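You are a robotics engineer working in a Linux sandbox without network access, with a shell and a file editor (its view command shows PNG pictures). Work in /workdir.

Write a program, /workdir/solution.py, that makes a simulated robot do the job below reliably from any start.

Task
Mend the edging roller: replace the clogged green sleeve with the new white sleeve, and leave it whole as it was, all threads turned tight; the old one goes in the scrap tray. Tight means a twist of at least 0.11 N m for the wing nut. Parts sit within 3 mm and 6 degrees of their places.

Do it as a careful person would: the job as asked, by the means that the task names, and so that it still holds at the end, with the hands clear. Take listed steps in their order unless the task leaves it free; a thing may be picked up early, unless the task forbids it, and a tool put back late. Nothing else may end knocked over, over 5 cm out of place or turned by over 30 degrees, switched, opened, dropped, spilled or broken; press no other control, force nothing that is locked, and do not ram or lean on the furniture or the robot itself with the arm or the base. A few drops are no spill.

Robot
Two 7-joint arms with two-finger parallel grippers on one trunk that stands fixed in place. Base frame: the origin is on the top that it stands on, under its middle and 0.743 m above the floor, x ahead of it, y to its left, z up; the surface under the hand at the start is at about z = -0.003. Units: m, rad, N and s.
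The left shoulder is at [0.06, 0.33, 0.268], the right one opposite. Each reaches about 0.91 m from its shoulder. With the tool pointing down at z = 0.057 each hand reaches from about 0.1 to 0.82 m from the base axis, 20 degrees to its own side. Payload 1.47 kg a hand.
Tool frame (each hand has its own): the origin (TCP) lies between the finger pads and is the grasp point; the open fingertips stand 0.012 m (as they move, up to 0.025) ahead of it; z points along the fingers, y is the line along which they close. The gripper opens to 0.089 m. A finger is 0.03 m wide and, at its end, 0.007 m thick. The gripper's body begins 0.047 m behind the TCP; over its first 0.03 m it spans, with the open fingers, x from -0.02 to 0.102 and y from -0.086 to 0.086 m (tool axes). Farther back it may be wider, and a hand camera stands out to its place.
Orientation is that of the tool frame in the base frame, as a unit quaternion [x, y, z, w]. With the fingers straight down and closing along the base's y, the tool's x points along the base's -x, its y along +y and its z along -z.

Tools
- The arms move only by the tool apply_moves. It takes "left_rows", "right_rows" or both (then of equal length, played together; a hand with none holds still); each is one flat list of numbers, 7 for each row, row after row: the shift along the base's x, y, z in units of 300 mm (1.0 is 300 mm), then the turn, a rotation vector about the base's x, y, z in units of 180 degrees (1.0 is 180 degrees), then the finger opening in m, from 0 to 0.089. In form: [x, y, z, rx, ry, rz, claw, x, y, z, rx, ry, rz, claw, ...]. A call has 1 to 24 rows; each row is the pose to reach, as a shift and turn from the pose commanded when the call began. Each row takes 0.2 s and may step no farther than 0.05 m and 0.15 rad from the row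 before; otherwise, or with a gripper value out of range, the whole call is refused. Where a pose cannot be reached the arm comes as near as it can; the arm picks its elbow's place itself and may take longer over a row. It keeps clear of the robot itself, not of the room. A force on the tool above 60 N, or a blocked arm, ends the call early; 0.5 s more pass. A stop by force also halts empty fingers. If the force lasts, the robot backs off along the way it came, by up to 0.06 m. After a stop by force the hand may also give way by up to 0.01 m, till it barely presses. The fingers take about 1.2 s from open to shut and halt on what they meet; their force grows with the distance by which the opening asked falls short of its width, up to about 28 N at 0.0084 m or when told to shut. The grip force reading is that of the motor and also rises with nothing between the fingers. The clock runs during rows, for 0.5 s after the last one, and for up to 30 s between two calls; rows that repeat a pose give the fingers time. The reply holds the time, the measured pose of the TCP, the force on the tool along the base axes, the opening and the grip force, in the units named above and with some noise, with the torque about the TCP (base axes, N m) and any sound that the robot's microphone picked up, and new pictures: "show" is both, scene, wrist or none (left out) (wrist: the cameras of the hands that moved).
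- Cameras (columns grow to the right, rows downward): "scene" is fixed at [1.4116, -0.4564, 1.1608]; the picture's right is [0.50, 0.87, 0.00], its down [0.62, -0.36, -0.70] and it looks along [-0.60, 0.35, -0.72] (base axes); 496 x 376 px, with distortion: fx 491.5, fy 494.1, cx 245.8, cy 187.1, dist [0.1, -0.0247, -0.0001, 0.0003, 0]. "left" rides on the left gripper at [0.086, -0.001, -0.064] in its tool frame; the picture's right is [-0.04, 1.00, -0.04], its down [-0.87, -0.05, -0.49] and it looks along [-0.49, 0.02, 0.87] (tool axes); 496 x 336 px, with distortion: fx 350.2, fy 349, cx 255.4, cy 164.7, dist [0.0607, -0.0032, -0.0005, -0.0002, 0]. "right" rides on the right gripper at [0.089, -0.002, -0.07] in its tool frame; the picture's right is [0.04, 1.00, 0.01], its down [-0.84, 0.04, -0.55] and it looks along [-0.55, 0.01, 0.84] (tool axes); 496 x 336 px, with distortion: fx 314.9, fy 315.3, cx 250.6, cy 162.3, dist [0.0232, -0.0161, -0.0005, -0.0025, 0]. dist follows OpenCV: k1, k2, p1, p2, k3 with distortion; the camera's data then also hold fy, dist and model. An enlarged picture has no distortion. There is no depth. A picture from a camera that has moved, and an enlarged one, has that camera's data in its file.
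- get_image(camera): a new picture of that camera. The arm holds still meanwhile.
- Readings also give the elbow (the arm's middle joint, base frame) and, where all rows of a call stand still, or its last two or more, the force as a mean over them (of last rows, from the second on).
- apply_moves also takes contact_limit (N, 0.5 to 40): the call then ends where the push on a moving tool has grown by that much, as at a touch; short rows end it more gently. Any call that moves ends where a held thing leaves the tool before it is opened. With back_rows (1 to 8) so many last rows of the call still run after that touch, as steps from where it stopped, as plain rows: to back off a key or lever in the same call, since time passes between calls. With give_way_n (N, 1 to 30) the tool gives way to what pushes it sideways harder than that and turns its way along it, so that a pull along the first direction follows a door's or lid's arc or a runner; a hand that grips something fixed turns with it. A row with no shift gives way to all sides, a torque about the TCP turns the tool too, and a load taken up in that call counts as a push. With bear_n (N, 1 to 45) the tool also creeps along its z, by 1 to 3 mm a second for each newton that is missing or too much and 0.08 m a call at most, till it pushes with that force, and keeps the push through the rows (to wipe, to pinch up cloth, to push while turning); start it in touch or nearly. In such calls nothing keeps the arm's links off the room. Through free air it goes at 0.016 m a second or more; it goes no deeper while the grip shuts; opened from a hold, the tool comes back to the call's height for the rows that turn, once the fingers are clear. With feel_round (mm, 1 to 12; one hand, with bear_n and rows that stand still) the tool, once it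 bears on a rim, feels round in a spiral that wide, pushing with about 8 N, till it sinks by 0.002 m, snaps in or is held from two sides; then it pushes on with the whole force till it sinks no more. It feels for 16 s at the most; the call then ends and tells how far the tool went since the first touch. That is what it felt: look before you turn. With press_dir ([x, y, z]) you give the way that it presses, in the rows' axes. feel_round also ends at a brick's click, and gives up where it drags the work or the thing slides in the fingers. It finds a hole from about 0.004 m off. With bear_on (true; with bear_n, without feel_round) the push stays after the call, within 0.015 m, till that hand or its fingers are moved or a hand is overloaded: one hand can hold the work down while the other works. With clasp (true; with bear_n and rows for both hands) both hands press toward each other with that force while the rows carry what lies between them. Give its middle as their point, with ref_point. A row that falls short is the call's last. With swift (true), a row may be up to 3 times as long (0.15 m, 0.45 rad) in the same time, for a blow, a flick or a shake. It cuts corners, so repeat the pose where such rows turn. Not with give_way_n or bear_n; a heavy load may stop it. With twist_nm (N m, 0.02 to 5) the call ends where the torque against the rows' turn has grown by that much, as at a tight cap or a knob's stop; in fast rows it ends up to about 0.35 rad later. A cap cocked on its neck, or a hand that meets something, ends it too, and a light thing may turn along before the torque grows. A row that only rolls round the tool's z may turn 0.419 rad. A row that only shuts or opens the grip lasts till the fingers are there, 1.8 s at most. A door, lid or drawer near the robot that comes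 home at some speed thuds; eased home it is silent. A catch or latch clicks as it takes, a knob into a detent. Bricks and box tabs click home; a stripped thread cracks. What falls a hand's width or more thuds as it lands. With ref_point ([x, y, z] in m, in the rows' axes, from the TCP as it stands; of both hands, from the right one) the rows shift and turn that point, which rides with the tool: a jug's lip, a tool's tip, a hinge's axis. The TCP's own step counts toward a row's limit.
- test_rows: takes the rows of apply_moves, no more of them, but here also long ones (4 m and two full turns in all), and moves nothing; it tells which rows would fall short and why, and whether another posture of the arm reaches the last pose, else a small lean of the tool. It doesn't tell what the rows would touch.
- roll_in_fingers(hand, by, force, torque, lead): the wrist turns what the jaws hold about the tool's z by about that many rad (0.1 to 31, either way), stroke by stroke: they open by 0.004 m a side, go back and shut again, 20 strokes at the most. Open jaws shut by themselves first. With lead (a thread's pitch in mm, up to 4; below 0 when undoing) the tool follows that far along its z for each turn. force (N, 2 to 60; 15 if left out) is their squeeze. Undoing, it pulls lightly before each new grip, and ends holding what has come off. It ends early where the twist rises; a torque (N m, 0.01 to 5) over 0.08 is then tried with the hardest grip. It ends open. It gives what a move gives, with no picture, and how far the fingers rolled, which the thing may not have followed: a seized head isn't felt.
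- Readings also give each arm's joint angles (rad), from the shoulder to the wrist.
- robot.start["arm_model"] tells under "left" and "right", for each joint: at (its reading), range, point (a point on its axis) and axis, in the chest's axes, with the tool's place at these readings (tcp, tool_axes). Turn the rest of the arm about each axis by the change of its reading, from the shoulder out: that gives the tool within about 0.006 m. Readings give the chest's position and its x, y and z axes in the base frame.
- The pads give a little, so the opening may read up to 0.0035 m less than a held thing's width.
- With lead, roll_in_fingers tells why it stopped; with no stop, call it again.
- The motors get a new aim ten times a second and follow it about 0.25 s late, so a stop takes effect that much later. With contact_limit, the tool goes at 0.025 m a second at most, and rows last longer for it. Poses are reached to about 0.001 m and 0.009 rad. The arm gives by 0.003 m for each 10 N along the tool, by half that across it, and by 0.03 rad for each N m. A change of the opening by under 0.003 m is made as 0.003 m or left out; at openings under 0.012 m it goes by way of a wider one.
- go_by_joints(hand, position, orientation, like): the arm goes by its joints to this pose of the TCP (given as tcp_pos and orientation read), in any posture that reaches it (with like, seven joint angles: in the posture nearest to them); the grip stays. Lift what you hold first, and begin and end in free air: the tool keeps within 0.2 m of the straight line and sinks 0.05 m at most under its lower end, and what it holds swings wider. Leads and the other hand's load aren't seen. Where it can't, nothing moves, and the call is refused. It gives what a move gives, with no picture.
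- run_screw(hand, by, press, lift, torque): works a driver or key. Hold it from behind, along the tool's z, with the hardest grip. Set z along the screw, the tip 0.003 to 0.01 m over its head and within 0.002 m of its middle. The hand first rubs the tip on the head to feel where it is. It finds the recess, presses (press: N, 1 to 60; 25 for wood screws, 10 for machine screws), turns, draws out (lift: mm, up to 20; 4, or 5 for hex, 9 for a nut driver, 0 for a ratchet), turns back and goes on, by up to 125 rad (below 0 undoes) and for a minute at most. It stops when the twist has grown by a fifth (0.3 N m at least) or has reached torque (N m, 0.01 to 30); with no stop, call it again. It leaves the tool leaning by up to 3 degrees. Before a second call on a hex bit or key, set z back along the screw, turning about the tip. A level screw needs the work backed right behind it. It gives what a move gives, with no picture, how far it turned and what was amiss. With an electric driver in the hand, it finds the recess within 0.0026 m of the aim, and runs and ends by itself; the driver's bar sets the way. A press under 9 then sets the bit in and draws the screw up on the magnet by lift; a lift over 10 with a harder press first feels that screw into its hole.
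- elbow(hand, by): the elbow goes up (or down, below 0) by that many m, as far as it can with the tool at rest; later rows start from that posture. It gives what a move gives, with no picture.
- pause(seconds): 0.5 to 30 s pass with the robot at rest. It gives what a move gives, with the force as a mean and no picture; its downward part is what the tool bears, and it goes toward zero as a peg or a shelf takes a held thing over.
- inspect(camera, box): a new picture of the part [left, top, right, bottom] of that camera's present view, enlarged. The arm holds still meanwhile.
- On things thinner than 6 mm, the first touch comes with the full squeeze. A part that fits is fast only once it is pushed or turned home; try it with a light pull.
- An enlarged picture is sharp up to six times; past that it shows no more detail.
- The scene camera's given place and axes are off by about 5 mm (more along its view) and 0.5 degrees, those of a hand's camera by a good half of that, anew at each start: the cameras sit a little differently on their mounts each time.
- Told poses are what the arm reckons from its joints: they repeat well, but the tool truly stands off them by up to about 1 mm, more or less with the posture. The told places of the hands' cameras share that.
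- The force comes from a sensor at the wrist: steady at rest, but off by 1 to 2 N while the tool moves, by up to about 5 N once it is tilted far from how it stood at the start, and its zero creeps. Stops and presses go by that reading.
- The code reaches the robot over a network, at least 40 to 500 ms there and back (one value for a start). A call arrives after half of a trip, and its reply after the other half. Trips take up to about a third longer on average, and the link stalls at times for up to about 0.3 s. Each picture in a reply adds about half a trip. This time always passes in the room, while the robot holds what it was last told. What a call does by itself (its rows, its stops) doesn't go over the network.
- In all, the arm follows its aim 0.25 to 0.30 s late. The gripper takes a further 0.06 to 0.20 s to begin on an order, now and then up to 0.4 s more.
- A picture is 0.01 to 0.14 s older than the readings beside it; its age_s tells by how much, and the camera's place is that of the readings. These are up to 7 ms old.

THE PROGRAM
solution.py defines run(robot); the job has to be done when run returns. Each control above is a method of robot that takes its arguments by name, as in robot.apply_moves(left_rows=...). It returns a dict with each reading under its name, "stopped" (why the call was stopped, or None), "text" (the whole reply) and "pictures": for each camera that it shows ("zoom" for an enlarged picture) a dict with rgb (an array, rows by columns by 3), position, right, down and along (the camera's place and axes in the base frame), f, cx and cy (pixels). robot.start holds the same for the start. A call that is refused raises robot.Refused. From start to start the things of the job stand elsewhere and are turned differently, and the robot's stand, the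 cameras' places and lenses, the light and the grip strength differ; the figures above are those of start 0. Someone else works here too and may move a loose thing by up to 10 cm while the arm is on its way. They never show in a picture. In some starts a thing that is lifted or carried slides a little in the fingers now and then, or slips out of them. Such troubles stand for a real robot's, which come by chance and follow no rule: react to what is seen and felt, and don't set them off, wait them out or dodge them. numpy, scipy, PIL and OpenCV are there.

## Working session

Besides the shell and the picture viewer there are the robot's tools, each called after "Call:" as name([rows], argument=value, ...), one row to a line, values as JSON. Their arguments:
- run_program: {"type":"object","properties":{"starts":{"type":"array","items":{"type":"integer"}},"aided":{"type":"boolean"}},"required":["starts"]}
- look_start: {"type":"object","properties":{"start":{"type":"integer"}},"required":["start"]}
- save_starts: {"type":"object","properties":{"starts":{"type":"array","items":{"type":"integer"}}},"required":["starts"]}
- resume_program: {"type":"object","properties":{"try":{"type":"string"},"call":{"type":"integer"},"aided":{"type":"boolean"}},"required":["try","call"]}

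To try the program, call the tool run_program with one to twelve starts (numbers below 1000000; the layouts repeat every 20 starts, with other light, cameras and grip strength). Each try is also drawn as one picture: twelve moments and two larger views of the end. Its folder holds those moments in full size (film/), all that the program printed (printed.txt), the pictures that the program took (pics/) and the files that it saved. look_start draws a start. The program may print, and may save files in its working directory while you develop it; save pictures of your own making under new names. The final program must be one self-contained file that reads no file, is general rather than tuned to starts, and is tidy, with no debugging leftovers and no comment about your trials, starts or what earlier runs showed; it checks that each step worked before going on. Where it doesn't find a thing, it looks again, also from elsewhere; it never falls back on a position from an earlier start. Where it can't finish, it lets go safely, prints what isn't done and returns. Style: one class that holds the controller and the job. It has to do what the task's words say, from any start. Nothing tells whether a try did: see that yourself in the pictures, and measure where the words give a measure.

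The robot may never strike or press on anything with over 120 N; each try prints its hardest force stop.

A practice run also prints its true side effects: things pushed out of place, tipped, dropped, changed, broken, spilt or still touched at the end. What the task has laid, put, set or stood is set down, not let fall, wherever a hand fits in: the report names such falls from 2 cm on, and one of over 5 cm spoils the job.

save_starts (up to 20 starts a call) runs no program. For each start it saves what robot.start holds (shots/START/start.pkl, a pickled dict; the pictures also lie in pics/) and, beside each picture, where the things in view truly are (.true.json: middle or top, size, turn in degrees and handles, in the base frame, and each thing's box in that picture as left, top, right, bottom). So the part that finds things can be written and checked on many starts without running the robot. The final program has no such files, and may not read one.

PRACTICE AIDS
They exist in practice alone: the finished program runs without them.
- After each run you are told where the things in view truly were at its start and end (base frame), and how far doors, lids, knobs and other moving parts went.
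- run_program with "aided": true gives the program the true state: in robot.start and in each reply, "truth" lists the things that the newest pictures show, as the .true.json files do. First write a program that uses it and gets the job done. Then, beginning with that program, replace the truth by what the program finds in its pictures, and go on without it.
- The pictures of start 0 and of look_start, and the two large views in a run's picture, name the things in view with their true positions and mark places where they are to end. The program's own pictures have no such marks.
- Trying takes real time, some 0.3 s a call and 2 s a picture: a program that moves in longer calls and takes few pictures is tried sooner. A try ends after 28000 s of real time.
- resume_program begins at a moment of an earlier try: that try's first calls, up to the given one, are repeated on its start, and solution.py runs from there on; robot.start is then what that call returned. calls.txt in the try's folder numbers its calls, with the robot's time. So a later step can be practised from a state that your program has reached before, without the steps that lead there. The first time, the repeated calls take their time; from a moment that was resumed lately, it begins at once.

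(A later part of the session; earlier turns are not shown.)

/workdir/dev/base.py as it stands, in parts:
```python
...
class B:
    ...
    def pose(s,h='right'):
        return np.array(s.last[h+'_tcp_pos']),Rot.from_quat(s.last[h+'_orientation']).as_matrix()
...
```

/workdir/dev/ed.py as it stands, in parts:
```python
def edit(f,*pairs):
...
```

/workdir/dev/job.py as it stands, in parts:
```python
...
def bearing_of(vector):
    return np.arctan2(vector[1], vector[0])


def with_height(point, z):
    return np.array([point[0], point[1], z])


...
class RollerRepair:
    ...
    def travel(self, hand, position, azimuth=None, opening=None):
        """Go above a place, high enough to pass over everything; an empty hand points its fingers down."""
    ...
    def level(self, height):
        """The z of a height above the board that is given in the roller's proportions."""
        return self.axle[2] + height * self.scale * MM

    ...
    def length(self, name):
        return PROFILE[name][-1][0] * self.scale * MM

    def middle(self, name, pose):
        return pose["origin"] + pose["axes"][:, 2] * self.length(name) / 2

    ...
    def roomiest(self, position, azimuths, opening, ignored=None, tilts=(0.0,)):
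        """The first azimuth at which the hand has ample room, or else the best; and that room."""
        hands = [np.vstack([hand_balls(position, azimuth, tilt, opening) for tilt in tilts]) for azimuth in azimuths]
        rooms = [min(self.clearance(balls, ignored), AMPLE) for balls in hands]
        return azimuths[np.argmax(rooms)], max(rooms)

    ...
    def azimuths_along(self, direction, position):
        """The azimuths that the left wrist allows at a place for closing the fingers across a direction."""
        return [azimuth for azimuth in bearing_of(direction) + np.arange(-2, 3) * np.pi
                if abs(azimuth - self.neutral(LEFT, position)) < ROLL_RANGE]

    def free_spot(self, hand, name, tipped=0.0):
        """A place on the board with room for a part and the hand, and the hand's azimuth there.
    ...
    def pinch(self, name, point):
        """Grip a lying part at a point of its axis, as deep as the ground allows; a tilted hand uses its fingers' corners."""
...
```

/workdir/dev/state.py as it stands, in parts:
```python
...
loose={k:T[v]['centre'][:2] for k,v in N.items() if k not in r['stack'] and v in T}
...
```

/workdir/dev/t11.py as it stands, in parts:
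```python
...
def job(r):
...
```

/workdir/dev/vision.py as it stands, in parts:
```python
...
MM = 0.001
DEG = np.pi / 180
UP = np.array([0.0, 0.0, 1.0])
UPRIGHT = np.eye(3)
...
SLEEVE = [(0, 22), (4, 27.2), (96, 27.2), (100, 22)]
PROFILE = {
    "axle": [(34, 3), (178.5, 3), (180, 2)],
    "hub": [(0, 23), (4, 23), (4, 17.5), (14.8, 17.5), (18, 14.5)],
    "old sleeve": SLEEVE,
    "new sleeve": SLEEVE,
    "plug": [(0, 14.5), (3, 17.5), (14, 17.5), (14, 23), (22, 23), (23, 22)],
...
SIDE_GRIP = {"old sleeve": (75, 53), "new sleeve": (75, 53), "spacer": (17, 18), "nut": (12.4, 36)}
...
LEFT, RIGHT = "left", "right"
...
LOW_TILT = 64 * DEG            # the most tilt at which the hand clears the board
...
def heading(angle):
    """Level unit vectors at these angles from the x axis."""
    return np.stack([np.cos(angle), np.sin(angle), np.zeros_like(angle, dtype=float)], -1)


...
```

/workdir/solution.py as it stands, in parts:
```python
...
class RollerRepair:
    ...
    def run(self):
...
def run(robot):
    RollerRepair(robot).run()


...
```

```bash
cd /workdir; sed -n 305,680p dev/job.py
```

```text
    # Seeing

    def look(self, hand, target, half_width):
        """An enlarged picture of the target from this hand's camera."""
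        position, axes = self.measured(hand)
        lens, local = self.lens[hand], (target - position) @ axes
        size = np.array(lens["rgb"].shape[1::-1])
        share = lens["focal"][0] * half_width / np.linalg.norm(local - lens["eye"]) / size[0]
        half = size * np.clip(share, 1 / 12, 1 / 2)
        middle = np.clip(project(lens, local), half, size - half)
        reply = self.call("inspect", camera=hand, box=np.r_[middle - half, middle + half].astype(int).tolist())
        return dict(make_view(reply["pictures"]["zoom"], self.lens_error[hand]), hand=(position, axes, self.gap(hand)))

    def stack_model(self):
        return {name: foot for name, foot in self.stack.items() if name != "nut"}

    def find_roller(self, model, scales):
        """Find the roller's rough place and size by its stack and its handle, from one vantage after another."""
        model = dict(list(model.items())[-4:])
        for vantage in islice(self.vantages, len(VANTAGES)):
            self.travel(LEFT, vantage, np.pi, WIDE_OPEN)
            ahead = with_height(vantage + heading(0.0) * 0.13, self.level(0))
            view = self.look(LEFT, ahead, 1.0)
            stacks = [(*scan(view, model, tile, 0.04, UPRIGHT, scale), scale)
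                      for tile, scale in product(ahead + grid(LEVEL, [0.32] * 2, 0.08), scales)]
            rollers = [(score, *find_handle(view, axle, scale), axle, scale)
                       for score, axle, scale in sorted(stacks, key=lambda found: -found[0])[:20]]
            score, redness, handle, axle, scale = max(rollers, key=lambda found: found[0] * found[1])
            if score > 0.2 and redness > 0.4:
                self.axle, self.scale, self.handle = axle, scale, handle
                return
        raise RuntimeError("the roller is nowhere to be seen")

    def circle_axle(self, count):
        """Pictures of the top of the stack, taken from all round."""
        name, foot = list(self.stack.items())[-1]
        top = self.on_axle(min(foot + PROFILE[name][-1][0], 165))
        azimuths = self.neutral(LEFT, self.axle) + (np.arange(count) - (count - 1) / 2) * 2 * np.pi / count
        views = []
        for azimuth in azimuths[::1 if self.aim[LEFT][3] < azimuths.mean() else -1]:
            self.travel(LEFT, self.axle, azimuth, 0.07)
            views.append(self.look(LEFT, top, 0.065))
        return views

    def fit_camera(self, around, others, scales):
        """Fit the roller's place and the left camera's error to views from all round, and others.

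        The camera's error turns with the hand, so the axle is in the middle of where the views show it.
        """
        model = self.stack_model()
        _, places, scale = max(((*zip(*(scan(view, model, self.axle, 0.025, UPRIGHT, scale) for view in around)), scale)
                                for scale in scales), key=lambda found: sum(found[0]))
        fit = {"origin": np.mean(places, 0), "scale": scale}
        error = np.r_[np.mean([(fit["origin"] - place) @ view["axes"] for place, view in zip(places, around)], 0), 0, 0, 0]
        for views in (around, around + others):
            fit = refine([corrected(view, error) for view in views], model, fit["origin"], UPRIGHT, fit["scale"],
                         freedom(LEVEL * 5 * MM, scale=np.std(scales), camera=True))
            error += fit["error"]
        require(fit["quality"] > 0.35, "the roller does not look as it should")
        self.axle, self.scale = fit["origin"], fit["scale"]
        return error

    def read_nut(self, views):
        """The pose of the wing nut on the axle."""
        seat, shifts = self.on_axle(SEAT["nut"] + 4), grid(np.eye(3), [MM, MM, 7 * MM], 0.5 * MM)
        yaws = np.arange(0, 180, 4) * DEG
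        scores = np.array([np.mean([match(view, {"nut": 0}, seat, turned(UP * yaw), self.scale, shifts, 1.5)
                                    for view in views], 0) for yaw in yaws])
        i, j = np.unravel_index(scores.argmax(), scores.shape)
        if scores[i, j] < 0.8 * LEAST_SCORE["nut"]:
            self.mark_lost("nut", self.axle)
            raise RuntimeError("the wing nut is not on the axle")
        return refine(views, {"nut": 0}, seat + shifts[j], turned(UP * yaws[i]), self.scale,
                      freedom(np.eye(3) * MM, [UP * 0.1]))

    def touch_down(self, expected):
        """The height at which the left fingertips meet something, near the expected one."""
        reach = fingertip(self.gap(LEFT))
        require(not self.creep(LEFT, with_height(self.aim[LEFT], expected + reach + 0.018)), "something is in the way")
        require(self.creep(LEFT, with_height(self.aim[LEFT], expected + reach - 0.02), 3.0, 1.7 * MM), "nothing was felt")
        height = self.measured(LEFT)[0][2] - reach
        self.move(LEFT, by=UP * 0.012)
        return height

    def measure_roller(self):
        """Measure the roller's place by sight, its size by touch, and with them the left camera's error."""
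        self.lens_error[LEFT] = np.zeros(6)
        self.stack = {name: foot for name, foot in SEAT.items() if name != "new sleeve"}
        self.loose, self.lost = {}, None
        self.untwist(LEFT)
        self.rest(RIGHT)
        self.find_roller(self.stack_model(), SCALES)
        self.travel(LEFT, self.on_axle(AXLE_TIP) + UP * 0.16)
        others = [self.look(LEFT, self.on_axle(GUARD_DISC), 0.08)]
        around = self.circle_axle(3)
        error = self.fit_camera(around, [], SCALES)
        nut = self.read_nut([corrected(view, error) for view in around])
        self.travel(LEFT, self.axle, nearest(bearing_of(nut["axes"][:, 0]), self.neutral(LEFT, self.axle), np.pi), 0.038)
        disc = self.touch_down(self.level(GUARD_DISC))
        self.move(LEFT, opening=WIDE_OPEN)
        others.append(self.look(LEFT, with_height(self.axle, disc), 0.065))
        self.lens_error[LEFT] = error
        self.search("new sleeve", self.axle - heading(self.handle) * 0.1)
        self.travel(LEFT, *self.free_spot(LEFT, "spacer"), 0.018)
        self.move(LEFT, to=with_height(self.aim[LEFT], self.level(0) + 0.07), step=0.025)
        self.axle[2] = self.touch_down(disc - GUARD_DISC * self.scale * MM)
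        self.lens_error[LEFT] = self.fit_camera(around, others, [(disc - self.axle[2]) / (GUARD_DISC * MM)])
        self.loose["new sleeve"][2] = self.level(0)
        self.calibrated = True

    def check_stack(self):
        """Look at the stack from two sides: note where the axle is now, and check that the top part is seated."""
        model = self.stack_model()
        views = self.circle_axle(2)
        places = [scan(view, model, self.axle, 0.02, UPRIGHT, self.scale)[1] for view in views]
        fit = refine(views, model, np.mean(places, 0), UPRIGHT, self.scale, freedom(np.eye(3) * 3 * MM))
        if fit["quality"] < 0.35 or abs(fit["origin"][2] - self.axle[2]) > 2 * MM:
            top = list(self.stack)[-1]
            if top in GRIP:
                self.mark_lost(top, self.axle)
            self.find_roller(model, [self.scale])
            raise RuntimeError(f"the {top} does not sit where it should")
        self.axle[:2] = fit["origin"][:2]
        return views

    def sight(self, name, guesses, reach=0.012, share=1.0, hand=LEFT):
        """Look for a part within reach of each guess (its middle and axes); the likeliest pose, or None.

        A share below 1 lets a less clear match pass.
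        """
        model, half, middles = {name: 0}, self.length(name) / 2, np.array([middle for middle, _ in guesses])
        view = self.look(hand, (middles.min(0) + middles.max(0)) / 2,
                         1.5 * (reach + np.hypot(RADIUS[name] * MM, half)) + np.ptp(middles[:, 2]) / 2)
        _, origin, axes = max(((*scan(view, model, middle - axes[:, 2] * half, reach, axes, self.scale), axes)
                               for middle, axes in guesses), key=lambda found: found[0])
        fit = refine([view], model, origin, axes, self.scale, freedom(LEVEL * 3 * MM, [UP * 0.1], 0.002))
        score = match(view, model, fit["origin"], fit["axes"], fit["scale"], np.zeros((1, 3)), 0.7)[0]
        return dict(fit, view=view, score=score) if score > share * LEAST_SCORE[name] else None

    def sight_resting(self, name, spot, reach=0.012, share=1.0, hand=LEFT):
        """Look for a part that stands or lies within reach of a spot; its pose, or None."""
        guesses = [guess for lean, height in RESTS[name].items()
                   for guess in attitudes(name, spot + UP * height * self.scale * MM, lean)]
        return self.sight(name, guesses, reach, share, hand)

    def examine(self, name, pose):
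        """Look at a likely part from two sides, which also tells its height; its pose, or None."""
        poses = []
        for side in (-1, 1):
            middle = self.middle(name, pose)
            self.travel(LEFT, middle, self.neutral(LEFT, middle) + side * np.pi / 2, WIDE_OPEN)
            view = self.look(LEFT, middle, 0.05 + self.length(name))
            shifts = grid([8 * unit(pose["view"]["eye"] - middle), *LEVEL], [4 * MM] * 3, 0.4 * MM)
            middle += shifts[match(view, {name: 0}, pose["origin"], pose["axes"], self.scale, shifts).argmax()]
            pose = self.sight(name, attitudes(name, middle, lean_of(pose)), share=0.8)
            if not pose:
                return None
            poses.append(pose)
        views = [seen["view"] for seen in poses]
        middle = crossing([view["eye"] for view in views], [self.middle(name, seen) for seen in poses])
        fit = refine(views, {name: 0}, pose["origin"] + middle - self.middle(name, pose), pose["axes"], self.scale,
                     freedom(np.eye(3) * 3 * MM, [UP * 0.1]))
        return fit if np.mean([seen["score"] for seen in poses]) > LEAST_SCORE[name] else None

    def note_resting(self, name, pose):
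        """Note where a part rests; a height near that of the board or the table is taken for just that."""
        spot = self.middle(name, pose) - UP * RESTS[name][lean_of(pose)] * self.scale * MM
        sink = min(spot[2] - self.level(0), spot[2] - self.level(0) + BOARD_THICKNESS, key=abs)
        error = UP * (sink if abs(sink) < 3 * MM else 0)
        self.loose[name] = spot - error
        return dict(pose, origin=pose["origin"] - error)

    def search(self, name, last):
        """Search round a place for a loose part from one side after another, first near it and then farther."""
        last = with_height(last, self.level(0))
        vantage = with_height(np.clip(last[:2], [0.25, -0.05], [0.5, 0.3]), self.level(AXLE_TIP) + 0.16)
        for reach, turn in product((0.08, 0.24), (-135, -45, 45, 135)):
            azimuth = self.neutral(LEFT, vantage) + turn * DEG
            for spot in sorted(last + grid(LEVEL, [reach] * 2, 0.08), key=lambda near: np.linalg.norm(near - last)):
                ahead, aside = (vantage - spot)[:2] @ turned(UP * azimuth)[:2, :2]
                if abs(aside) > ahead + 0.13 or ahead < -0.05 or spot[0] < 0.06:
                    continue
                if np.linalg.norm(self.aim[LEFT][:4] - np.r_[vantage, azimuth]) > 0.01:
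                    self.travel(LEFT, vantage, azimuth, WIDE_OPEN)
                pose = self.sight_resting(name, spot, 0.04, 0.7)
                pose = pose and self.sight(name, attitudes(name, self.middle(name, pose), lean_of(pose)), share=0.8)
                pose = pose and not self.is_other_sleeve(name, pose) and self.examine(name, pose)
                if pose and not self.is_other_sleeve(name, pose):
                    return self.note_resting(name, pose)
        raise RuntimeError(f"the {name} is nowhere to be seen")

    def is_other_sleeve(self, name, pose):
        """The two sleeves have the same shape, and are told apart by where each is known to be."""
        places = [spot for other, spot in self.loose.items() if other != name and PROFILE[other] is SLEEVE]
        places += [self.axle, self.tray] if self.scrapped else [self.axle]
        distances = np.linalg.norm((places - self.middle(name, pose))[:, :2], axis=1)
        return PROFILE[name] is SLEEVE and distances.min() < 0.045

    def find(self, name):
        """The pose of a loose part, which is looked for first where it stood last; a fallen one is stood up."""
        for _ in range(4):
            last = self.loose[name]
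            self.travel(LEFT, last, self.neutral(LEFT, last) - np.pi / 2, WIDE_OPEN)
            pose = self.sight_resting(name, last)
            if not pose or lean_of(pose):
                pose = self.search(name, last)
            if not lean_of(pose):
                return self.note_resting(name, pose)
            self.stand_up(name, pose)
        raise RuntimeError(f"the {name} does not stay upright")

    def find_lost(self):
        """Look for the lost part in the tray, on the axle, and round the place where it was lost."""
        name = self.lost
        if name == "old sleeve" and self.tray is not None and self.sleeve_in_tray():
            self.scrapped = True
            del self.loose[name]
        elif self.find_on_axle(name):
            del self.loose[name]
        else:
            self.search(name, self.loose[name])
        self.lost = None

    def find_on_axle(self, name):
        """Tell whether a part is at the top of the stack, and if so note its height. A sleeve may sit askew."""
        self.travel(LEFT, self.axle, opening=WIDE_OPEN)
        highest, leans = (SEAT[name] + 16, [0, 4]) if PROFILE[name] is SLEEVE else (AXLE_TIP, [0])
        guesses = [guess for foot, lean in product(range(SEAT[name], highest, 3), leans)
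                   for guess in attitudes(name, self.on_axle(foot) + UP * self.length(name) / 2, lean)]
        pose = self.sight(name, guesses, 0.016, 0.8)
        pose = pose and self.examine(name, pose)
        lift = (pose["origin"][2] - self.level(SEAT[name])) / (self.scale * MM) if pose else -np.inf
        if lift > -3:
            self.stack[name] = SEAT[name] + (lift if lift > 1.5 else 0)
        return name in self.stack

    # Handling loose parts

    def pick_up(self, name):
        """Take a loose part from straight above; where there is no room for that, first move it into the open."""
        if self.take_loose(name, [0.0, LEAN]):
            self.park(LEFT)
            self.take_loose(name, [0.0])

    def take_loose(self, name, tilts):
        """Take a part with the left hand, making sure on the way down that it is still there. Tells the tilt used."""
        pose = self.find(name)
        azimuth, tilt, opening = self.best_grasp(name, pose, tilts)
        offset = self.grasp_offset(name, azimuth, tilt)
        self.travel(LEFT, pose["origin"] + offset, azimuth, opening)
        self.plan(LEFT, tilt=tilt)
        self.move(LEFT, to=pose["origin"] + offset + UP * 0.05, step=0.025)
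        pose = self.still_there(name, pose, 0.012, 4 * MM)
        if name == "nut" and not tilt:
            azimuth = nearest(bearing_of(pose["axes"][:, 0]), azimuth, np.pi)
        self.move(LEFT, to=pose["origin"] + offset + UP * 0.03, azimuth=azimuth)
        require(not self.creep(LEFT, pose["origin"] + offset), f"the fingers met something on the way to the {name}")
        self.still_there(name, pose, 0.04, 2 * MM)
        self.take(LEFT, name, pose["origin"])
        return tilt

    def grasp_offset(self, name, azimuth, tilt):
        """The way from a part's foot to the TCP; a tilted hand has its fingers' lower corners at the usual height."""
        height = GRIP[name][0] * self.scale * MM + 0.015 * abs(np.tan(tilt))
        return UP * height - tool_axes(azimuth, tilt)[:, 2] * fingertip(self.width(name))

    def best_grasp(self, name, pose, tilts):
        """The azimuth, tilt and opening that leave the left hand enough room, or else the most."""
        foot, grasps = pose["origin"], []
        for tilt in tilts:
            azimuths, opening = self.azimuths(LEFT, foot), self.width(name) + 0.024
            if name == "nut":
                skews, opening = ((0, -20, 20, -40, 40), 0.036) if tilt else ((0,), opening)
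                azimuths = [azimuth for skew in skews
                            for azimuth in self.azimuths_along(turned(UP * skew * DEG) @ pose["axes"][:, 0], foot)]
            for azimuth in azimuths:
                balls = hand_balls(foot + self.grasp_offset(name, azimuth, tilt), azimuth, tilt, opening)
                body, whole = self.clearance(balls[balls[:, 3] > 0.01], name), self.clearance(balls, name)
                grasps.append(((min(body, ENOUGH), not tilt, min(whole, AMPLE)), azimuth, tilt, opening))
        return max(grasps, key=lambda grasp: grasp[0])[1:]

    def still_there(self, name, pose, reach, tolerance):
        seen = self.sight(name, [(self.middle(name, pose), pose["axes"])], reach, 0.7)
        require(seen and np.linalg.norm(seen["origin"] - pose["origin"]) < tolerance, f"the {name} has been moved")
        return seen

    def park(self, hand):
        """Take what the hand holds to a free place on the board."""
        spot, azimuth = self.free_spot(hand, self.held[hand])
        self.travel(hand, spot, azimuth)
        self.set_down(hand, spot)

    def set_down(self, hand, spot):
        standing = spot - self.to_foot(hand)
        self.move(hand, to=standing + UP * 0.04, step=0.025)
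        self.creep(hand, standing - UP * 0.012, 2.5, 2 * MM)
        self.loose[self.held[hand]] = with_height(spot, self.level(0))
        self.release(hand)
        self.move(hand, by=UP * 0.04, step=0.02)

    def stand_up(self, name, pose):
        """Take a fallen part across its axis and tip the hand over till the part can be stood on the board."""
        axis, middle = pose["axes"][:, 2], self.middle(name, pose)
        along, width = np.array(SIDE_GRIP[name]) * self.scale * MM
        azimuth = self.roomiest(middle + UP * 0.02, self.azimuths_along(axis, middle), width + 0.016, name)[0]
        if name != "nut":
            axis = heading(azimuth)
        point = middle + axis * (along - self.length(name) / 2)
        self.travel(LEFT, point, azimuth, width + 0.016)
        self.pinch(name, point)
        tilt = 90 * DEG if PROFILE[name] is SLEEVE else LOW_TILT
        spot, azimuth = self.free_spot(LEFT, name, tilt)
        self.travel(LEFT, spot + UP * 0.3, azimuth + self.aim[LEFT][3] - bearing_of(axis))
        if name == "nut":
            self.regrip_lying_nut(spot, azimuth)
        self.move(LEFT, to=spot + UP * 0.2, tilt=tilt)
        self.set_down(LEFT, spot + UP * along)

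    def pinch(self, name, point):
        """Grip a lying part at a point of its axis, as deep as the ground allows; a tilted hand uses its fingers' corners."""
        axes, closed = self.aim_axes[LEFT], fingertip(SIDE_GRIP[name][1] * self.scale * MM)
        grasp = point - axes @ [11.5 * MM if self.aim[LEFT][4] else 0.0, 0.0, closed] - UP * 0.012
        self.creep(LEFT, grasp + UP * 0.025)
        if self.creep(LEFT, grasp, 2.5, 1.7 * MM):
            require(self.aim[LEFT][2] < grasp[2] + 0.014, f"the fingers met something on the way to the {name}")
            self.move(LEFT, by=UP * (closed - fingertip(self.gap(LEFT)) + 0.3 * MM))
        self.take(LEFT, name, point, SIDE_GRIP)

    def regrip_lying_nut(self, spot, azimuth):
        """The nut leans farther than the hand can tip over, so lay it down and take it with the hand tipped back."""
        self.set_down(LEFT, spot + UP * 5 * MM)
        self.travel(LEFT, spot, azimuth)
        self.move(LEFT, to=spot + UP * 0.08, tilt=-26 * DEG, step=0.025)
        self.pinch("nut", spot + UP * 5 * MM)
        self.plan(LEFT, by=UP * 0.04, step=0.015)

    # Taking the roller apart

    def grip_nut(self):
        """Take the nut on the axle by its wings."""
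        nut = self.read_nut(self.check_stack())
        azimuth = nearest(bearing_of(nut["axes"][:, 0]), self.neutral(LEFT, self.axle), np.pi)
        self.travel(LEFT, self.axle, azimuth, 0.02)
        require(not self.creep(LEFT, with_height(self.axle, nut["origin"][2] + self.grip_height("nut"))),
                "the fingers met something on the way to the nut")
        self.unloaded = self.reading
        self.close_on(LEFT, "nut")

    def regrip_nut(self, azimuth):
        """Let go of the wings, turn back to this azimuth and take them again."""
        self.plan(LEFT, opening=0.05 * self.scale)
        self.move(LEFT, azimuth=azimuth)
        self.unloaded = self.reading
        self.close_on(LEFT, "nut")

    def nut_load(self, sensor):
        """The upright part of the force or torque that the gripped nut puts on the left hand."""
        return self.reading[sensor][2] - self.unloaded[sensor][2]

    def plan_turn(self, azimuth, turn_step=0.4):
        """Plan a turn of the gripped nut that follows the thread."""
        self.plan(LEFT, by=UP * PITCH * (azimuth - self.aim[LEFT][3]) / (2 * np.pi), azimuth=azimuth, turn_step=turn_step)

    def nut_holds(self):
        """Pull lightly at the nut; if the thread holds it, go back."""
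        for pulled in (2 * MM, 4 * MM):
            self.move(LEFT, by=UP * 2 * MM)
            if self.nut_load("left_ft_force") < -1.3:
                self.plan(LEFT, by=-UP * pulled)
                return True
        return False

    def unscrew_nut(self):
        """Undo the nut in half turns till it comes free in the fingers."""
        middle = self.neutral(LEFT, self.axle)
        self.grip_nut()
```

```bash
cd /workdir; cat dev/tail.py; cat dev/state.py; cat rs.sh mk.sh inj.sh lg.sh; cat dev/ed.py; ls dev; ls runs | tail -30
```

```text
# ---- development logging ----
import pickle, time, traceback
np.set_printoptions(precision=1, suppress=True, linewidth=250)
_N={'nut':'wing nut','spacer':'brass spacer','guard':'yellow edge guard','plug':'black end plug','new sleeve':'new white sleeve','hub':'grey inner hub','old sleeve':'clogged green sleeve','tray':'scrap tray','frame':'clamped roller frame'}
_S={'n':0,'T':{},'recs':[],'said':{},'depth':0}
def _log(*a):
    with open('log.txt','a') as f: print(*a,file=f)
def _f(x):
    if isinstance(x,dict):
        if 'rgb' in x: return 'view'
        if 'origin' in x: return 'at%s yaw%.0f tilt%.0f'%(x['origin']*1000,bearing_of(x['axes'][:,0])/DEG,np.arccos(np.clip(x['axes'][2,2],-1,1))/DEG)+(' q%.2f s%.3f'%(x['quality'],x['scale']) if 'quality' in x else '')+(' sc%.2f'%x['score'] if 'score' in x else '')
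        return ','.join(f'{k}={_f(v)}' for k,v in x.items())
    if isinstance(x,np.ndarray): return str(x*1000) if x.ndim==1 else 'M'
    if isinstance(x,(float,np.floating)): return '%.4g'%x
    if isinstance(x,list) and x and isinstance(x[0],tuple): return _f(x[0][0])+'x%d'%len(x)
    if isinstance(x,(list,tuple)): return '('+' '.join(_f(v) for v in x[:6])+')'
    return getattr(x,'__name__',str(x))
def _truth(r):
    for t in r.get('truth') or []: _S['T'][t['name']]=t
    for k,n in _N.items():
        t=_S['T'].get(n)
        if t:
            now=(t['centre'],t['tilt']); old=_S['said'].get(k)
            if old is None or np.linalg.norm(np.subtract(now[0],old[0]))>0.0015 or abs(now[1]-old[1])>1:
                _S['said'][k]=now; _log('      TRUE',k,np.r_[t['centre'][:2],t['foot_top_z'][0]]*1000,'yaw',t['yaw'],'tilt',t['tilt'])
def _call(self,control,_c=RollerRepair.call,**k):
    r=_c(self,control,**k); _S['n']+=1; d=self.reading
    if control in('inspect','get_image'):
        c=dict(list(r['pictures'].values())[0]); c.pop('rgb'); _log('  #%d pic'%_S['n'],k['camera']); _truth(r)
        _S['recs'].append(dict(n=_S['n'],cam=k['camera'],kind=control,pic=c,read={a:v for a,v in d.items() if a.startswith(('left_','right_'))},truth=dict(_S['T']),
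            held=dict(self.held),stack=list(self.stack),scale=self.scale,axle=np.copy(self.axle),err=dict(self.lens_error),by=[f.name for f in traceback.extract_stack() if f.name[0]!='_'][-4:]))
    else:
        h=RIGHT if 'right_rows' in k or k.get('hand')==RIGHT else LEFT; p,R=self.measured(h)
        extra=[l for l in r['text'].split('\n') if not l.startswith(('left_','right_','chest','time_s','left j','right j')) and 'changed by as much' not in l and ('stops so far' not in l or r['stopped'])]
        _log('  #%d %.0fs'%(_S['n'],d['time_s']),h[0].upper(),p*1000,'az%.0f t%.0f'%(bearing_of(R[:,0])/DEG,np.arctan2(R[2,0],-R[2,2])/DEG),'F',self.force(h),'Tz',d[h+'_wrist_torque'][2],'gap %.1f'%(self.gap(h)*1000),'STOP' if r['stopped'] else '',*(['J',np.array(d[h+'_joint angles'])] if control=='go_by_joints' or h==RIGHT else []),*(['NOTE']+extra if extra else [])); _truth(r)
    return r
RollerRepair.call=_call
def _wrap(name,pre):
    g=getattr(RollerRepair,name)
    def _w(self,*a,**k):
        if pre: _log('>',name,_f(a))
        try: r=g(self,*a,**k)
        except RuntimeError as e:
            if not hasattr(e,'said'):
                e.said=1; _log('FAIL #%d'%_S['n'],name,e); print('#%d'%_S['n'],e)
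            raise
        if not pre: _log(' =',name,_f(a),'->',_f(r),_S.pop('sc',''))
        return r
    _w.__name__=name; setattr(RollerRepair,name,_w)
for _n in [n for n,v in vars(RollerRepair).items() if callable(v) and not isinstance(v,staticmethod)]:
    if _n in('sight','examine','fit_camera','read_nut','touch_down','free_spot','best_grasp'): _wrap(_n,False)
    elif _n not in '__init__ call measured gap force adopt_measured_pose plan move creep travel width grips check_grip level grip_height clearance roomiest azimuths look stack_model persist run close_on release circle_axle nut_holds regrip_nut sight_resting grasp_offset rest note_resting azimuths_along lower held_foot next_step nut_load undone take to_foot on_axle length middle twist untwist withdraw still_there plan_turn face_tray'.split(): _wrap(_n,True)
def scan(*a,_g=scan,**k):
    r=_g(*a,**k); _S['sc']=max(round(float(r[0]),2),_S.get('sc',0)); return r
def refine(*a,_g=refine,**k):
    r=_g(*a,**k)
    if len(a[1])>1: _log('   refine',list(a[1])[-1],_f(r),_S.pop('sc',''))
    return r
def find_tray(*a,_g=find_tray):
    r=_g(*a); _log('   tray',_f(r)); return r
def _slide(self,_g=RollerRepair.note_slide):
    a=self.held_foot(); _g(self); t=_S['T'].get(_N[self.held[LEFT]])
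    _log('   slide',self.held[LEFT],'believed %.1f seen %.1f'%(a[2]*1000,self.held_foot()[2]*1000),'true',t and t['foot_top_z'][0]*1000,'score %.2f'%_S['ms'])
RollerRepair.note_slide=_slide
def match(*a,_g=match,**k):
    r=_g(*a,**k); _S['ms']=float(r.max()); return r
def run(robot):
    t0=time.time(); c0=time.process_time(); _truth(robot.start); job=RollerRepair(robot)
    try: job.run()
    except Exception: print(traceback.format_exc().strip().split('\n')[-1]); _log(traceback.format_exc())
    pickle.dump(_S['recs'],open('recs.pkl','wb')); print('calls',_S['n'],'pics',len(_S['recs']),'real %.0f cpu %.0f'%(time.time()-t0,time.process_time()-c0))
"""state.py RUN_START CALL -> prints python that restores the job's state from the last picture record before CALL"""
import sys,pickle,re,numpy as np
run='runs/'+sys.argv[1].replace('_','_start'); n=int(sys.argv[2])
r=[r for r in pickle.load(open(run+'/recs.pkl','rb')) if r['n']<=n][-1]
T=r['truth']; N={'nut':'wing nut','spacer':'brass spacer','guard':'yellow edge guard','plug':'black end plug','new sleeve':'new white sleeve','old sleeve':'clogged green sleeve'}
loose={k:T[v]['centre'][:2] for k,v in N.items() if k not in r['stack'] and v in T}
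yaw=(T.get('clamped roller frame') or T.get('repair board'))['yaw']
print(f'''
def _restore(job):
    job.axle=np.array({r['axle'].tolist()}); job.scale={float(r['scale'])}; job.handle={yaw}*DEG; job.calibrated=True
    job.lens_error[LEFT]=np.array({r['err']['left'].tolist()})
    job.stack={{k:SEAT[k] for k in {r['stack']}}}
    job.loose={{k:dict(origin=with_height(v,job.level(0)),axes=UPRIGHT) for k,v in {loose}.items()}}
def _job(robot):
    robot.start["pictures"]={{h:robot.get_image(camera=h)["pictures"][h] for h in (LEFT,RIGHT)}}
    job=RollerRepair(robot); _restore(job); return job
def run(robot):
    job=_job(robot)
    try: _test(job)
    except Exception: print(traceback.format_exc()[-600:])
    pickle.dump(_S['recs'],open('recs.pkl','wb'))
''')
cd /workdir; (cat dev/vision.py dev/job.py dev/tail.py; python3 dev/state.py $1 $2; cat $3) > solution.py; python3 -c "import solution"
cd /workdir; cat dev/vision.py dev/job.py dev/tail.py > solution.py; python3 -c "import solution"
cd /workdir; (cat dev/vision.py dev/job.py dev/tail.py; python3 dev/mkinj.py "$@") > solution.py; python3 -c "import solution"
#!/bin/bash
# lg.sh run_start from to
awk -v a=$2 -v b=$3 '/^ *#[0-9]+/{n=substr($1,2)+0} n>=a&&n<=b' runs/${1/_/_start}/log.txt | grep -v "^  #[0-9]* pic" | sed -E 's/ +/ /g; s/ yaw0 tilt0//; s/ s[01]\.[0-9]{3}//; s/ t-?0 / /; s/NOTE stops so far[^N]*N//; s/stopped in row [0-9]+ \([a-z]+ hand\)//; s/; the commanded.*//' | cut -c1-${4:-170}
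def edit(f,*pairs):
    s=open(f).read()
    for a,b in zip(pairs[::2],pairs[1::2]):
        if isinstance(a,tuple):
            i=s.index(a[0]); j=s.index(a[1],i+1); s=s[:i]+b+s[j:]
        else:
            assert s.count(a)==1,(s.count(a),a); s=s.replace(a,b)
    open(f,'w').write(s)
base.py
data.py
e1.py
e2.py
e3.py
e4.py
e5.py
e6.py
ed.py
job.py
job_011.py
mkinj.py
show.py
state.py
t1.py
t10.py
t11.py
t12.py
t13.py
t14.py
t15.py
t16.py
t2.py
t20.py
t21.py
t3.py
t30.py
t31.py
t32.py
t33.py
t34.py
t35.py
t36.py
t37.py
t38.py
t4.py
t5.py
t6.py
t7.py
t8.py
t9.py
tail.py
vision.py
vision_011.py
016_start117
016_start118
016_start119
017_start117
018_start117
019_start117
020_start120
020_start121
020_start122
020_start123
020_start124
020_start125
020_start126
020_start127
020_start128
020_start129
020_start130
020_start131
021_start133
021_start134
021_start135
021_start137
021_start138
021_start139
021_start141
021_start142
021_start144
021_start150
021_start151
021_start152
```

```bash
cd /workdir; python3 - <<'E'
import sys; sys.path.insert(0,'dev')
from ed import edit
edit('dev/job.py',
('        axis, middle = pose["axes"][:, 2], self.middle(name, pose)\n','        if name == "nut":\n            self.regrip_lying_nut'),
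'''        lengthwise, middle = np.cross(pose["axes"][:, 0], UP), self.middle(name, pose)
        along, width = np.array(SIDE_GRIP[name]) * self.scale * MM
        azimuth = self.roomiest(middle + UP * 0.02, self.azimuths_along(lengthwise, middle), width + 0.016, name)[0]
        lengthwise, axis = (lengthwise, pose["axes"][:, 2]) if name == "nut" else [heading(azimuth)] * 2
        point = middle + axis * (along - self.length(name) / 2)
        self.travel(LEFT, point, azimuth, width + 0.016)
        self.pinch(name, point)
        tilt = 90 * DEG if PROFILE[name] is SLEEVE else LOW_TILT
        spot, azimuth = self.free_spot(LEFT, name, tilt)
        self.travel(LEFT, spot + UP * 0.3, azimuth + self.aim[LEFT][3] - bearing_of(lengthwise))
''')
edit('dev/state.py','dict(origin=with_height(v,job.level(0)),axes=UPRIGHT)','with_height(v,job.level(0))')
E
sed -n 270,305p dev/job.py; cat dev/e6.py; cat dev/mkinj.py; ./lg.sh 021_137 255 290
```

```text
                                     balls[:, 2] - top[2]) - balls[:, 3]) for top, radius in posts)

    def roomiest(self, position, azimuths, opening, ignored=None, tilts=(0.0,)):
        """The first azimuth at which the hand has ample room, or else the best; and that room."""
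        hands = [np.vstack([hand_balls(position, azimuth, tilt, opening) for tilt in tilts]) for azimuth in azimuths]
        rooms = [min(self.clearance(balls, ignored), AMPLE) for balls in hands]
        return azimuths[np.argmax(rooms)], max(rooms)

    def azimuths(self, hand, position):
        """The azimuths that the wrist allows at a place, the nearest to the present one first."""
        allowed = self.neutral(hand, position) + np.linspace(-ROLL_RANGE, ROLL_RANGE, 29)
        return sorted(allowed, key=lambda azimuth: abs(azimuth - self.aim[hand][3]))

    def azimuths_along(self, direction, position):
        """The azimuths that the left wrist allows at a place for closing the fingers across a direction."""
        return [azimuth for azimuth in bearing_of(direction) + np.arange(-2, 3) * np.pi
                if abs(azimuth - self.neutral(LEFT, position)) < ROLL_RANGE]

    def free_spot(self, hand, name, tipped=0.0):
        """A place on the board with room for a part and the hand, and the hand's azimuth there.

        A hand that is to be tipped over comes from the left, so that its arm stays away from the roller.
        """
        tilts = [-0.4 * tipped, 0.0, tipped] if tipped else [self.aim[hand][4]]
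        choices = []
        for across, along in product((-0.1, 0.1, -0.035, 0.035), np.arange(-0.03, -0.25, -0.01)):
            spot = self.axle + heading(self.handle) * along + heading(self.handle + np.pi / 2) * across
            if spot[0] > (0.24 if tipped else 0.17):
                grasp, opening = spot + UP * self.grip_height(name), self.width(name) + 0.02
                azimuths = np.array([-105, -120]) * DEG if tipped else self.azimuths(hand, spot)[::2]
                azimuth, room = self.roomiest(grasp, azimuths, opening, tilts=tilts)
                own = self.clearance(np.array([[*spot, RADIUS[name] * self.scale * MM]]))
                choices.append((min(room, own), spot, azimuth))
        return max(choices, key=lambda choice: choice[0])[1:]

    # Seeing
def _test(job):
    job.stack.pop('nut',None); job.mark_lost('nut',job.aim[LEFT]); job.lost=None
    print(_f(job.find('nut')))
def _sd(self,hand,_g=RollerRepair.release):
    self.look(LEFT,self.aim[LEFT][:3]+self.aim_axes[LEFT][:,2]*0.02,0.06); _g(self,hand)
RollerRepair.release=_sd
"""mkinj.py layout:part:where:tilt ... -> prints dev-only code that lets go of a part in mid-air (where: park|bring|mid|tray)"""
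import sys,json,glob
A={}
for i in range(20):
    f=sorted(glob.glob(f'shots/{i}/pics/*scene*.true.json'))[0]; t=json.load(open(f))
    t=t if isinstance(t,list) else t.get('things',t)
    A[i]=[x for x in t if x['name']=='clogged green sleeve'][0]['centre'][:2]
C={}
for a in sys.argv[1:]:
    l,p,w,t=a.split(':'); C.setdefault(int(l),[]).append((p.replace('_',' '),w,float(t)))
print(f'''
_A={A}; _C={C}
def _cases():
    if 'cases' not in _S:
        p=_S['T']['clogged green sleeve']['centre'][:2]
        _S['cases']=list(_C.get(min(_A,key=lambda i:np.linalg.norm(np.subtract(_A[i],p))),[]))
    return _S['cases']
def _drop(self,hand,case):
    _S['cases'].remove(case); _log('INJECT',case); print('inject',case)
    if case[2]: self.move(hand,tilt=self.aim[hand][4]+case[2]*DEG)
    n=self.held[hand]; self.held[hand]=None
    self.move(hand,opening=self.gap(hand)+0.012); self.held[hand]=n
    self.move(hand,opening=0.0,tilt=self.aim[hand][4]-case[2]*DEG)
def _travel(self,hand,position,azimuth=None,opening=None,_g=RollerRepair.travel):
    by=traceback.extract_stack()[-2].name
    for c in _cases():
        if self.held[hand]==c[0] and c[1]=='mid':
            _g(self,hand,with_height((position+self.aim[hand][:3])/2,0)); _drop(self,hand,c)
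    _g(self,hand,position,azimuth,opening)
    for c in _cases():
        if self.held[hand]==c[0] and c[1]==by: _drop(self,hand,c)
RollerRepair.travel=_travel
def _face(self,place,_g=RollerRepair.face_tray):
    _g(self,place)
    for c in _cases():
        if self.held[RIGHT]==c[0] and c[1]=='tray': _drop(self,RIGHT,c)
RollerRepair.face_tray=_face
''')
 #256 521s L [422.4 45.5 249.5] az52 F [-0.1 -0.4 0.2] Tz 0.01 gap 69.4 
 refine guard at[422.7 45.5 5.5] q0.73 0.56
> slip_on (spacer)
> bring (spacer)
> pick_up (spacer)
> find (spacer)
 #258 525s L [328.1 -59.3 249.8] az-145 F [ 0. -0.3 0.2] Tz 0.01 gap 88.9 
 = sight (spacer [328.4 -59.6 10. ]x46 0.012 1 left) -> at[328.2 -59.7 5.4] yaw1 tilt0 q0.72 sc0.55 0.56
 #260 529s L [328.2 -59.7 249.5] az7 F [ 0. -0.4 0.2] Tz 0.02 gap 42.1 
 #261 531s L [328.2 -60.1 81.6] az7 F [ 0. -0.4 0.4] Tz 0.0 gap 42.1 
 = sight (spacer [328.2 -59.7 10. ]x1 0.012 0.7) -> at[327.9 -60.4 5.4] yaw1 tilt0 q0.69 sc0.56 0.51
 #263 532s L [327.5 -60.4 61.7] az7 F [ 0.1 -0.1 0.1] Tz 0.01 gap 42.1 
 TRUE spacer [339. -11. 5.] yaw -44.0 tilt 0
 #264 534s L [328.1 -60.4 31.6] az7 F [ 0.1 -0.3 0.2] Tz 0.0 gap 42.1 
 TRUE spacer [348. 35. 5.] yaw -42.0 tilt 0
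 = sight (spacer [327.9 -60.4 10. ]x1 0.04 0.7) -> None 0.11
FAIL #265 pick_up the spacer has been moved
> free_left_hand ()
 #266 536s L [327.7 -60. 112.2] az7 F [-0.1 -0.3 0.2] Tz 0.01 gap 42.1 
 #267 540s L [349.8 270.3 350.3] az7 F [ 0. -0.4 0.1] Tz 0.01 gap 42.1 
> put_on (spacer)
> check_stack ()
 #268 543s L [422.3 45.6 249.5] az52 F [ 0.1 -0.4 0.2] Tz 0.0 gap 69.8 
 #270 546s L [423.2 45.7 249.4] az-128 F [ 0. -0.3 0.2] Tz 0.01 gap 69.8 
 refine guard at[422.6 45.6 5.2] q0.75 0.56
> slip_on (spacer)
> bring (spacer)
> pick_up (spacer)
> find (spacer)
 #272 548s L [328.3 -59.7 250.1] az-146 F [ 0. -0.3 0.2] Tz 0.01 gap 88.9 
 = sight (spacer [328.2 -59.7 10. ]x46 0.012 1 left) -> None 0.08
> search (spacer [328.2 -59.7 5.4])
 #274 551s L [328. -50. 349.5] az170 F [ 0. -0.4 0.2] Tz 0.01 gap 88.9 
 = sight (spacer [328.2 -59.7 10. ]x46 0.04 0.7 left) -> None 0.16
 = sight (spacer [ 328.2 -139.7 10. ]x46 0.04 0.7 left) -> None 0.14
 = sight (spacer [328.2 20.3 10. ]x46 0.04 0.7 left) -> at[347.9 36.5 5.4] yaw3 tilt0 q0.80 sc0.60 0.59
 = sight (spacer [347.9 36.5 10. ]x1) -> at[347.8 36.5 5.4] yaw1 tilt0 q0.68 sc0.55 0.58
> is_other_sleeve (spacer at[347.8 36.5 5.4] yaw1 tilt0 q0.68 sc0.55)
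 #279 557s L [348. 36.4 249.7] az-135 F [-0.1 -0.2 0.2] Tz 0.01 gap 88.9 
 = sight (spacer [348.6 37. 7. ]x1) -> at[348.3 37. 2.3] yaw-0 tilt0 q0.70 sc0.54 0.52
 #282 561s L [348.6 37.5 249.5] az45 F [-0.1 -0.5 0.1] Tz 0.01 gap 88.9 
 = sight (spacer [348.4 37.2 16.2]x1) -> at[348.6 37.4 11.6] yaw-3 tilt0 q0.86 sc0.69 0.65
 = examine (spacer at[347.8 36.5 5.4] yaw1 tilt0 q0.68 sc0.55) -> at[347.5 36.3 6.2] yaw-4 tilt0 q0.79 s1.025 
> is_other_sleeve (spacer at[347.5 36.3 6.2] yaw-4 tilt0 q0.79)
 #285 565s L [347.2 36.7 249.7] az-170 F [ 0.1 -0.4 0.1] Tz 0.01 gap 42.9 
 #286 567s L [347.2 36.3 81.1] az-170 F [ 0. -0.2 0.3] Tz 0.0 gap 42.9 
 = sight (spacer [347.5 36.3 10. ]x1 0.012 0.7) -> at[347.8 35.8 5.4] yaw-4 tilt0 q0.75 sc0.64 0.62
 #288 569s L [352.3 32.5 74.3] az-169 t-2 F [-3.8 4.4 22.4] Tz 0.4 gap 42.9 
 TRUE guard [423. 44. 155.] yaw -47.0 tilt 3
 #289 570s L [353.4 31.9 73.9] az-169 t-3 F [-0.9 0. 1.6] Tz 0.01 gap 42.9 STOP
FAIL #289 pick_up the fingers met something on the way to the spacer
> free_left_hand ()
 #290 572s L [353.2 32.7 154. ] az-169 t-3 F [ 0. -0.3 -0.1] Tz 0.01 gap 42.9 
 TRUE guard [424. 45. 156.] yaw -48.0 tilt 0
```

```bash
cd /workdir; cat > dev/e7.py <<'E'
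def _test(job):
    job.scrapped=True; job.tray=job.loose.pop('old sleeve'); job.run()
E
./rs.sh 021_137 271 dev/e7.py; tail -22 solution.py
```

```text
def run(robot):
    t0=time.time(); c0=time.process_time(); _truth(robot.start); job=RollerRepair(robot)
    try: job.run()
    except Exception: print(traceback.format_exc().strip().split('\n')[-1]); _log(traceback.format_exc())
    pickle.dump(_S['recs'],open('recs.pkl','wb')); print('calls',_S['n'],'pics',len(_S['recs']),'real %.0f cpu %.0f'%(time.time()-t0,time.process_time()-c0))

def _restore(job):
    job.axle=np.array([0.42272369774657254, 0.045486701273423066, 0.00540002272727742]); job.scale=1.0246554247489845; job.handle=3.0*DEG; job.calibrated=True
    job.lens_error[LEFT]=np.array([-0.0014254392165195793, 0.00036951863980113134, -0.0006302243387835445, 0.0013404602715030372, 0.0005508019395968412, -0.006424480094268606])
    job.stack={k:SEAT[k] for k in ['axle', 'hub', 'new sleeve', 'plug', 'guard']}
    job.loose={k:with_height(v,job.level(0)) for k,v in {'nut': [0.379, -0.058], 'spacer': [0.348, 0.035], 'old sleeve': [0.735, 0.041]}.items()}
def _job(robot):
    robot.start["pictures"]={h:robot.get_image(camera=h)["pictures"][h] for h in (LEFT,RIGHT)}
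    job=RollerRepair(robot); _restore(job); return job
def run(robot):
    job=_job(robot)
    try: _test(job)
    except Exception: print(traceback.format_exc()[-600:])
    pickle.dump(_S['recs'],open('recs.pkl','wb'))

def _test(job):
    job.scrapped=True; job.tray=job.loose.pop('old sleeve'); job.run()
```

Call:
resume_program(try="021_start137", call=271, aided=true)

```text
start 137: the program ran to its end; ended at 861 s after 141 calls; force stops 0; side effects: none; picture: runs/022_start137/film.png
truly, at the start (base frame, m): new white sleeve middle [0.406, 0.145, 0.056], turned -35.0 degrees; yellow edge guard middle [0.424, 0.044, 0.162], turned 3.0 degrees; brass spacer middle [0.424, 0.044, 0.173], turned 3.0 degrees; wing nut middle [0.424, 0.044, 0.189], turned 3.0 degrees; clogged green sleeve middle [0.424, 0.044, 0.095], turned 3.0 degrees; roller scrap top [0.751, 0.062, 0.009], turned 3.0 degrees; repair board middle [0.461, 0.046, 0.002], turned 3.0 degrees; clamped roller frame middle [0.526, 0.049, 0.097], turned 3.0 degrees
truly, at the end (base frame, m): new white sleeve middle [0.423, 0.045, 0.095], turned -36.0 degrees; yellow edge guard middle [0.423, 0.045, 0.162], turned -48.0 degrees; brass spacer middle [0.423, 0.045, 0.173], turned -42.0 degrees; wing nut middle [0.423, 0.045, 0.189], turned 130.0 degrees; clogged green sleeve middle [0.735, 0.042, 0.06], turned -13.0 degrees; roller scrap top [0.751, 0.062, 0.009], turned 3.0 degrees; repair board middle [0.461, 0.046, 0.002], turned 3.0 degrees; clamped roller frame middle [0.525, 0.05, 0.097], turned 3.0 degrees
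```

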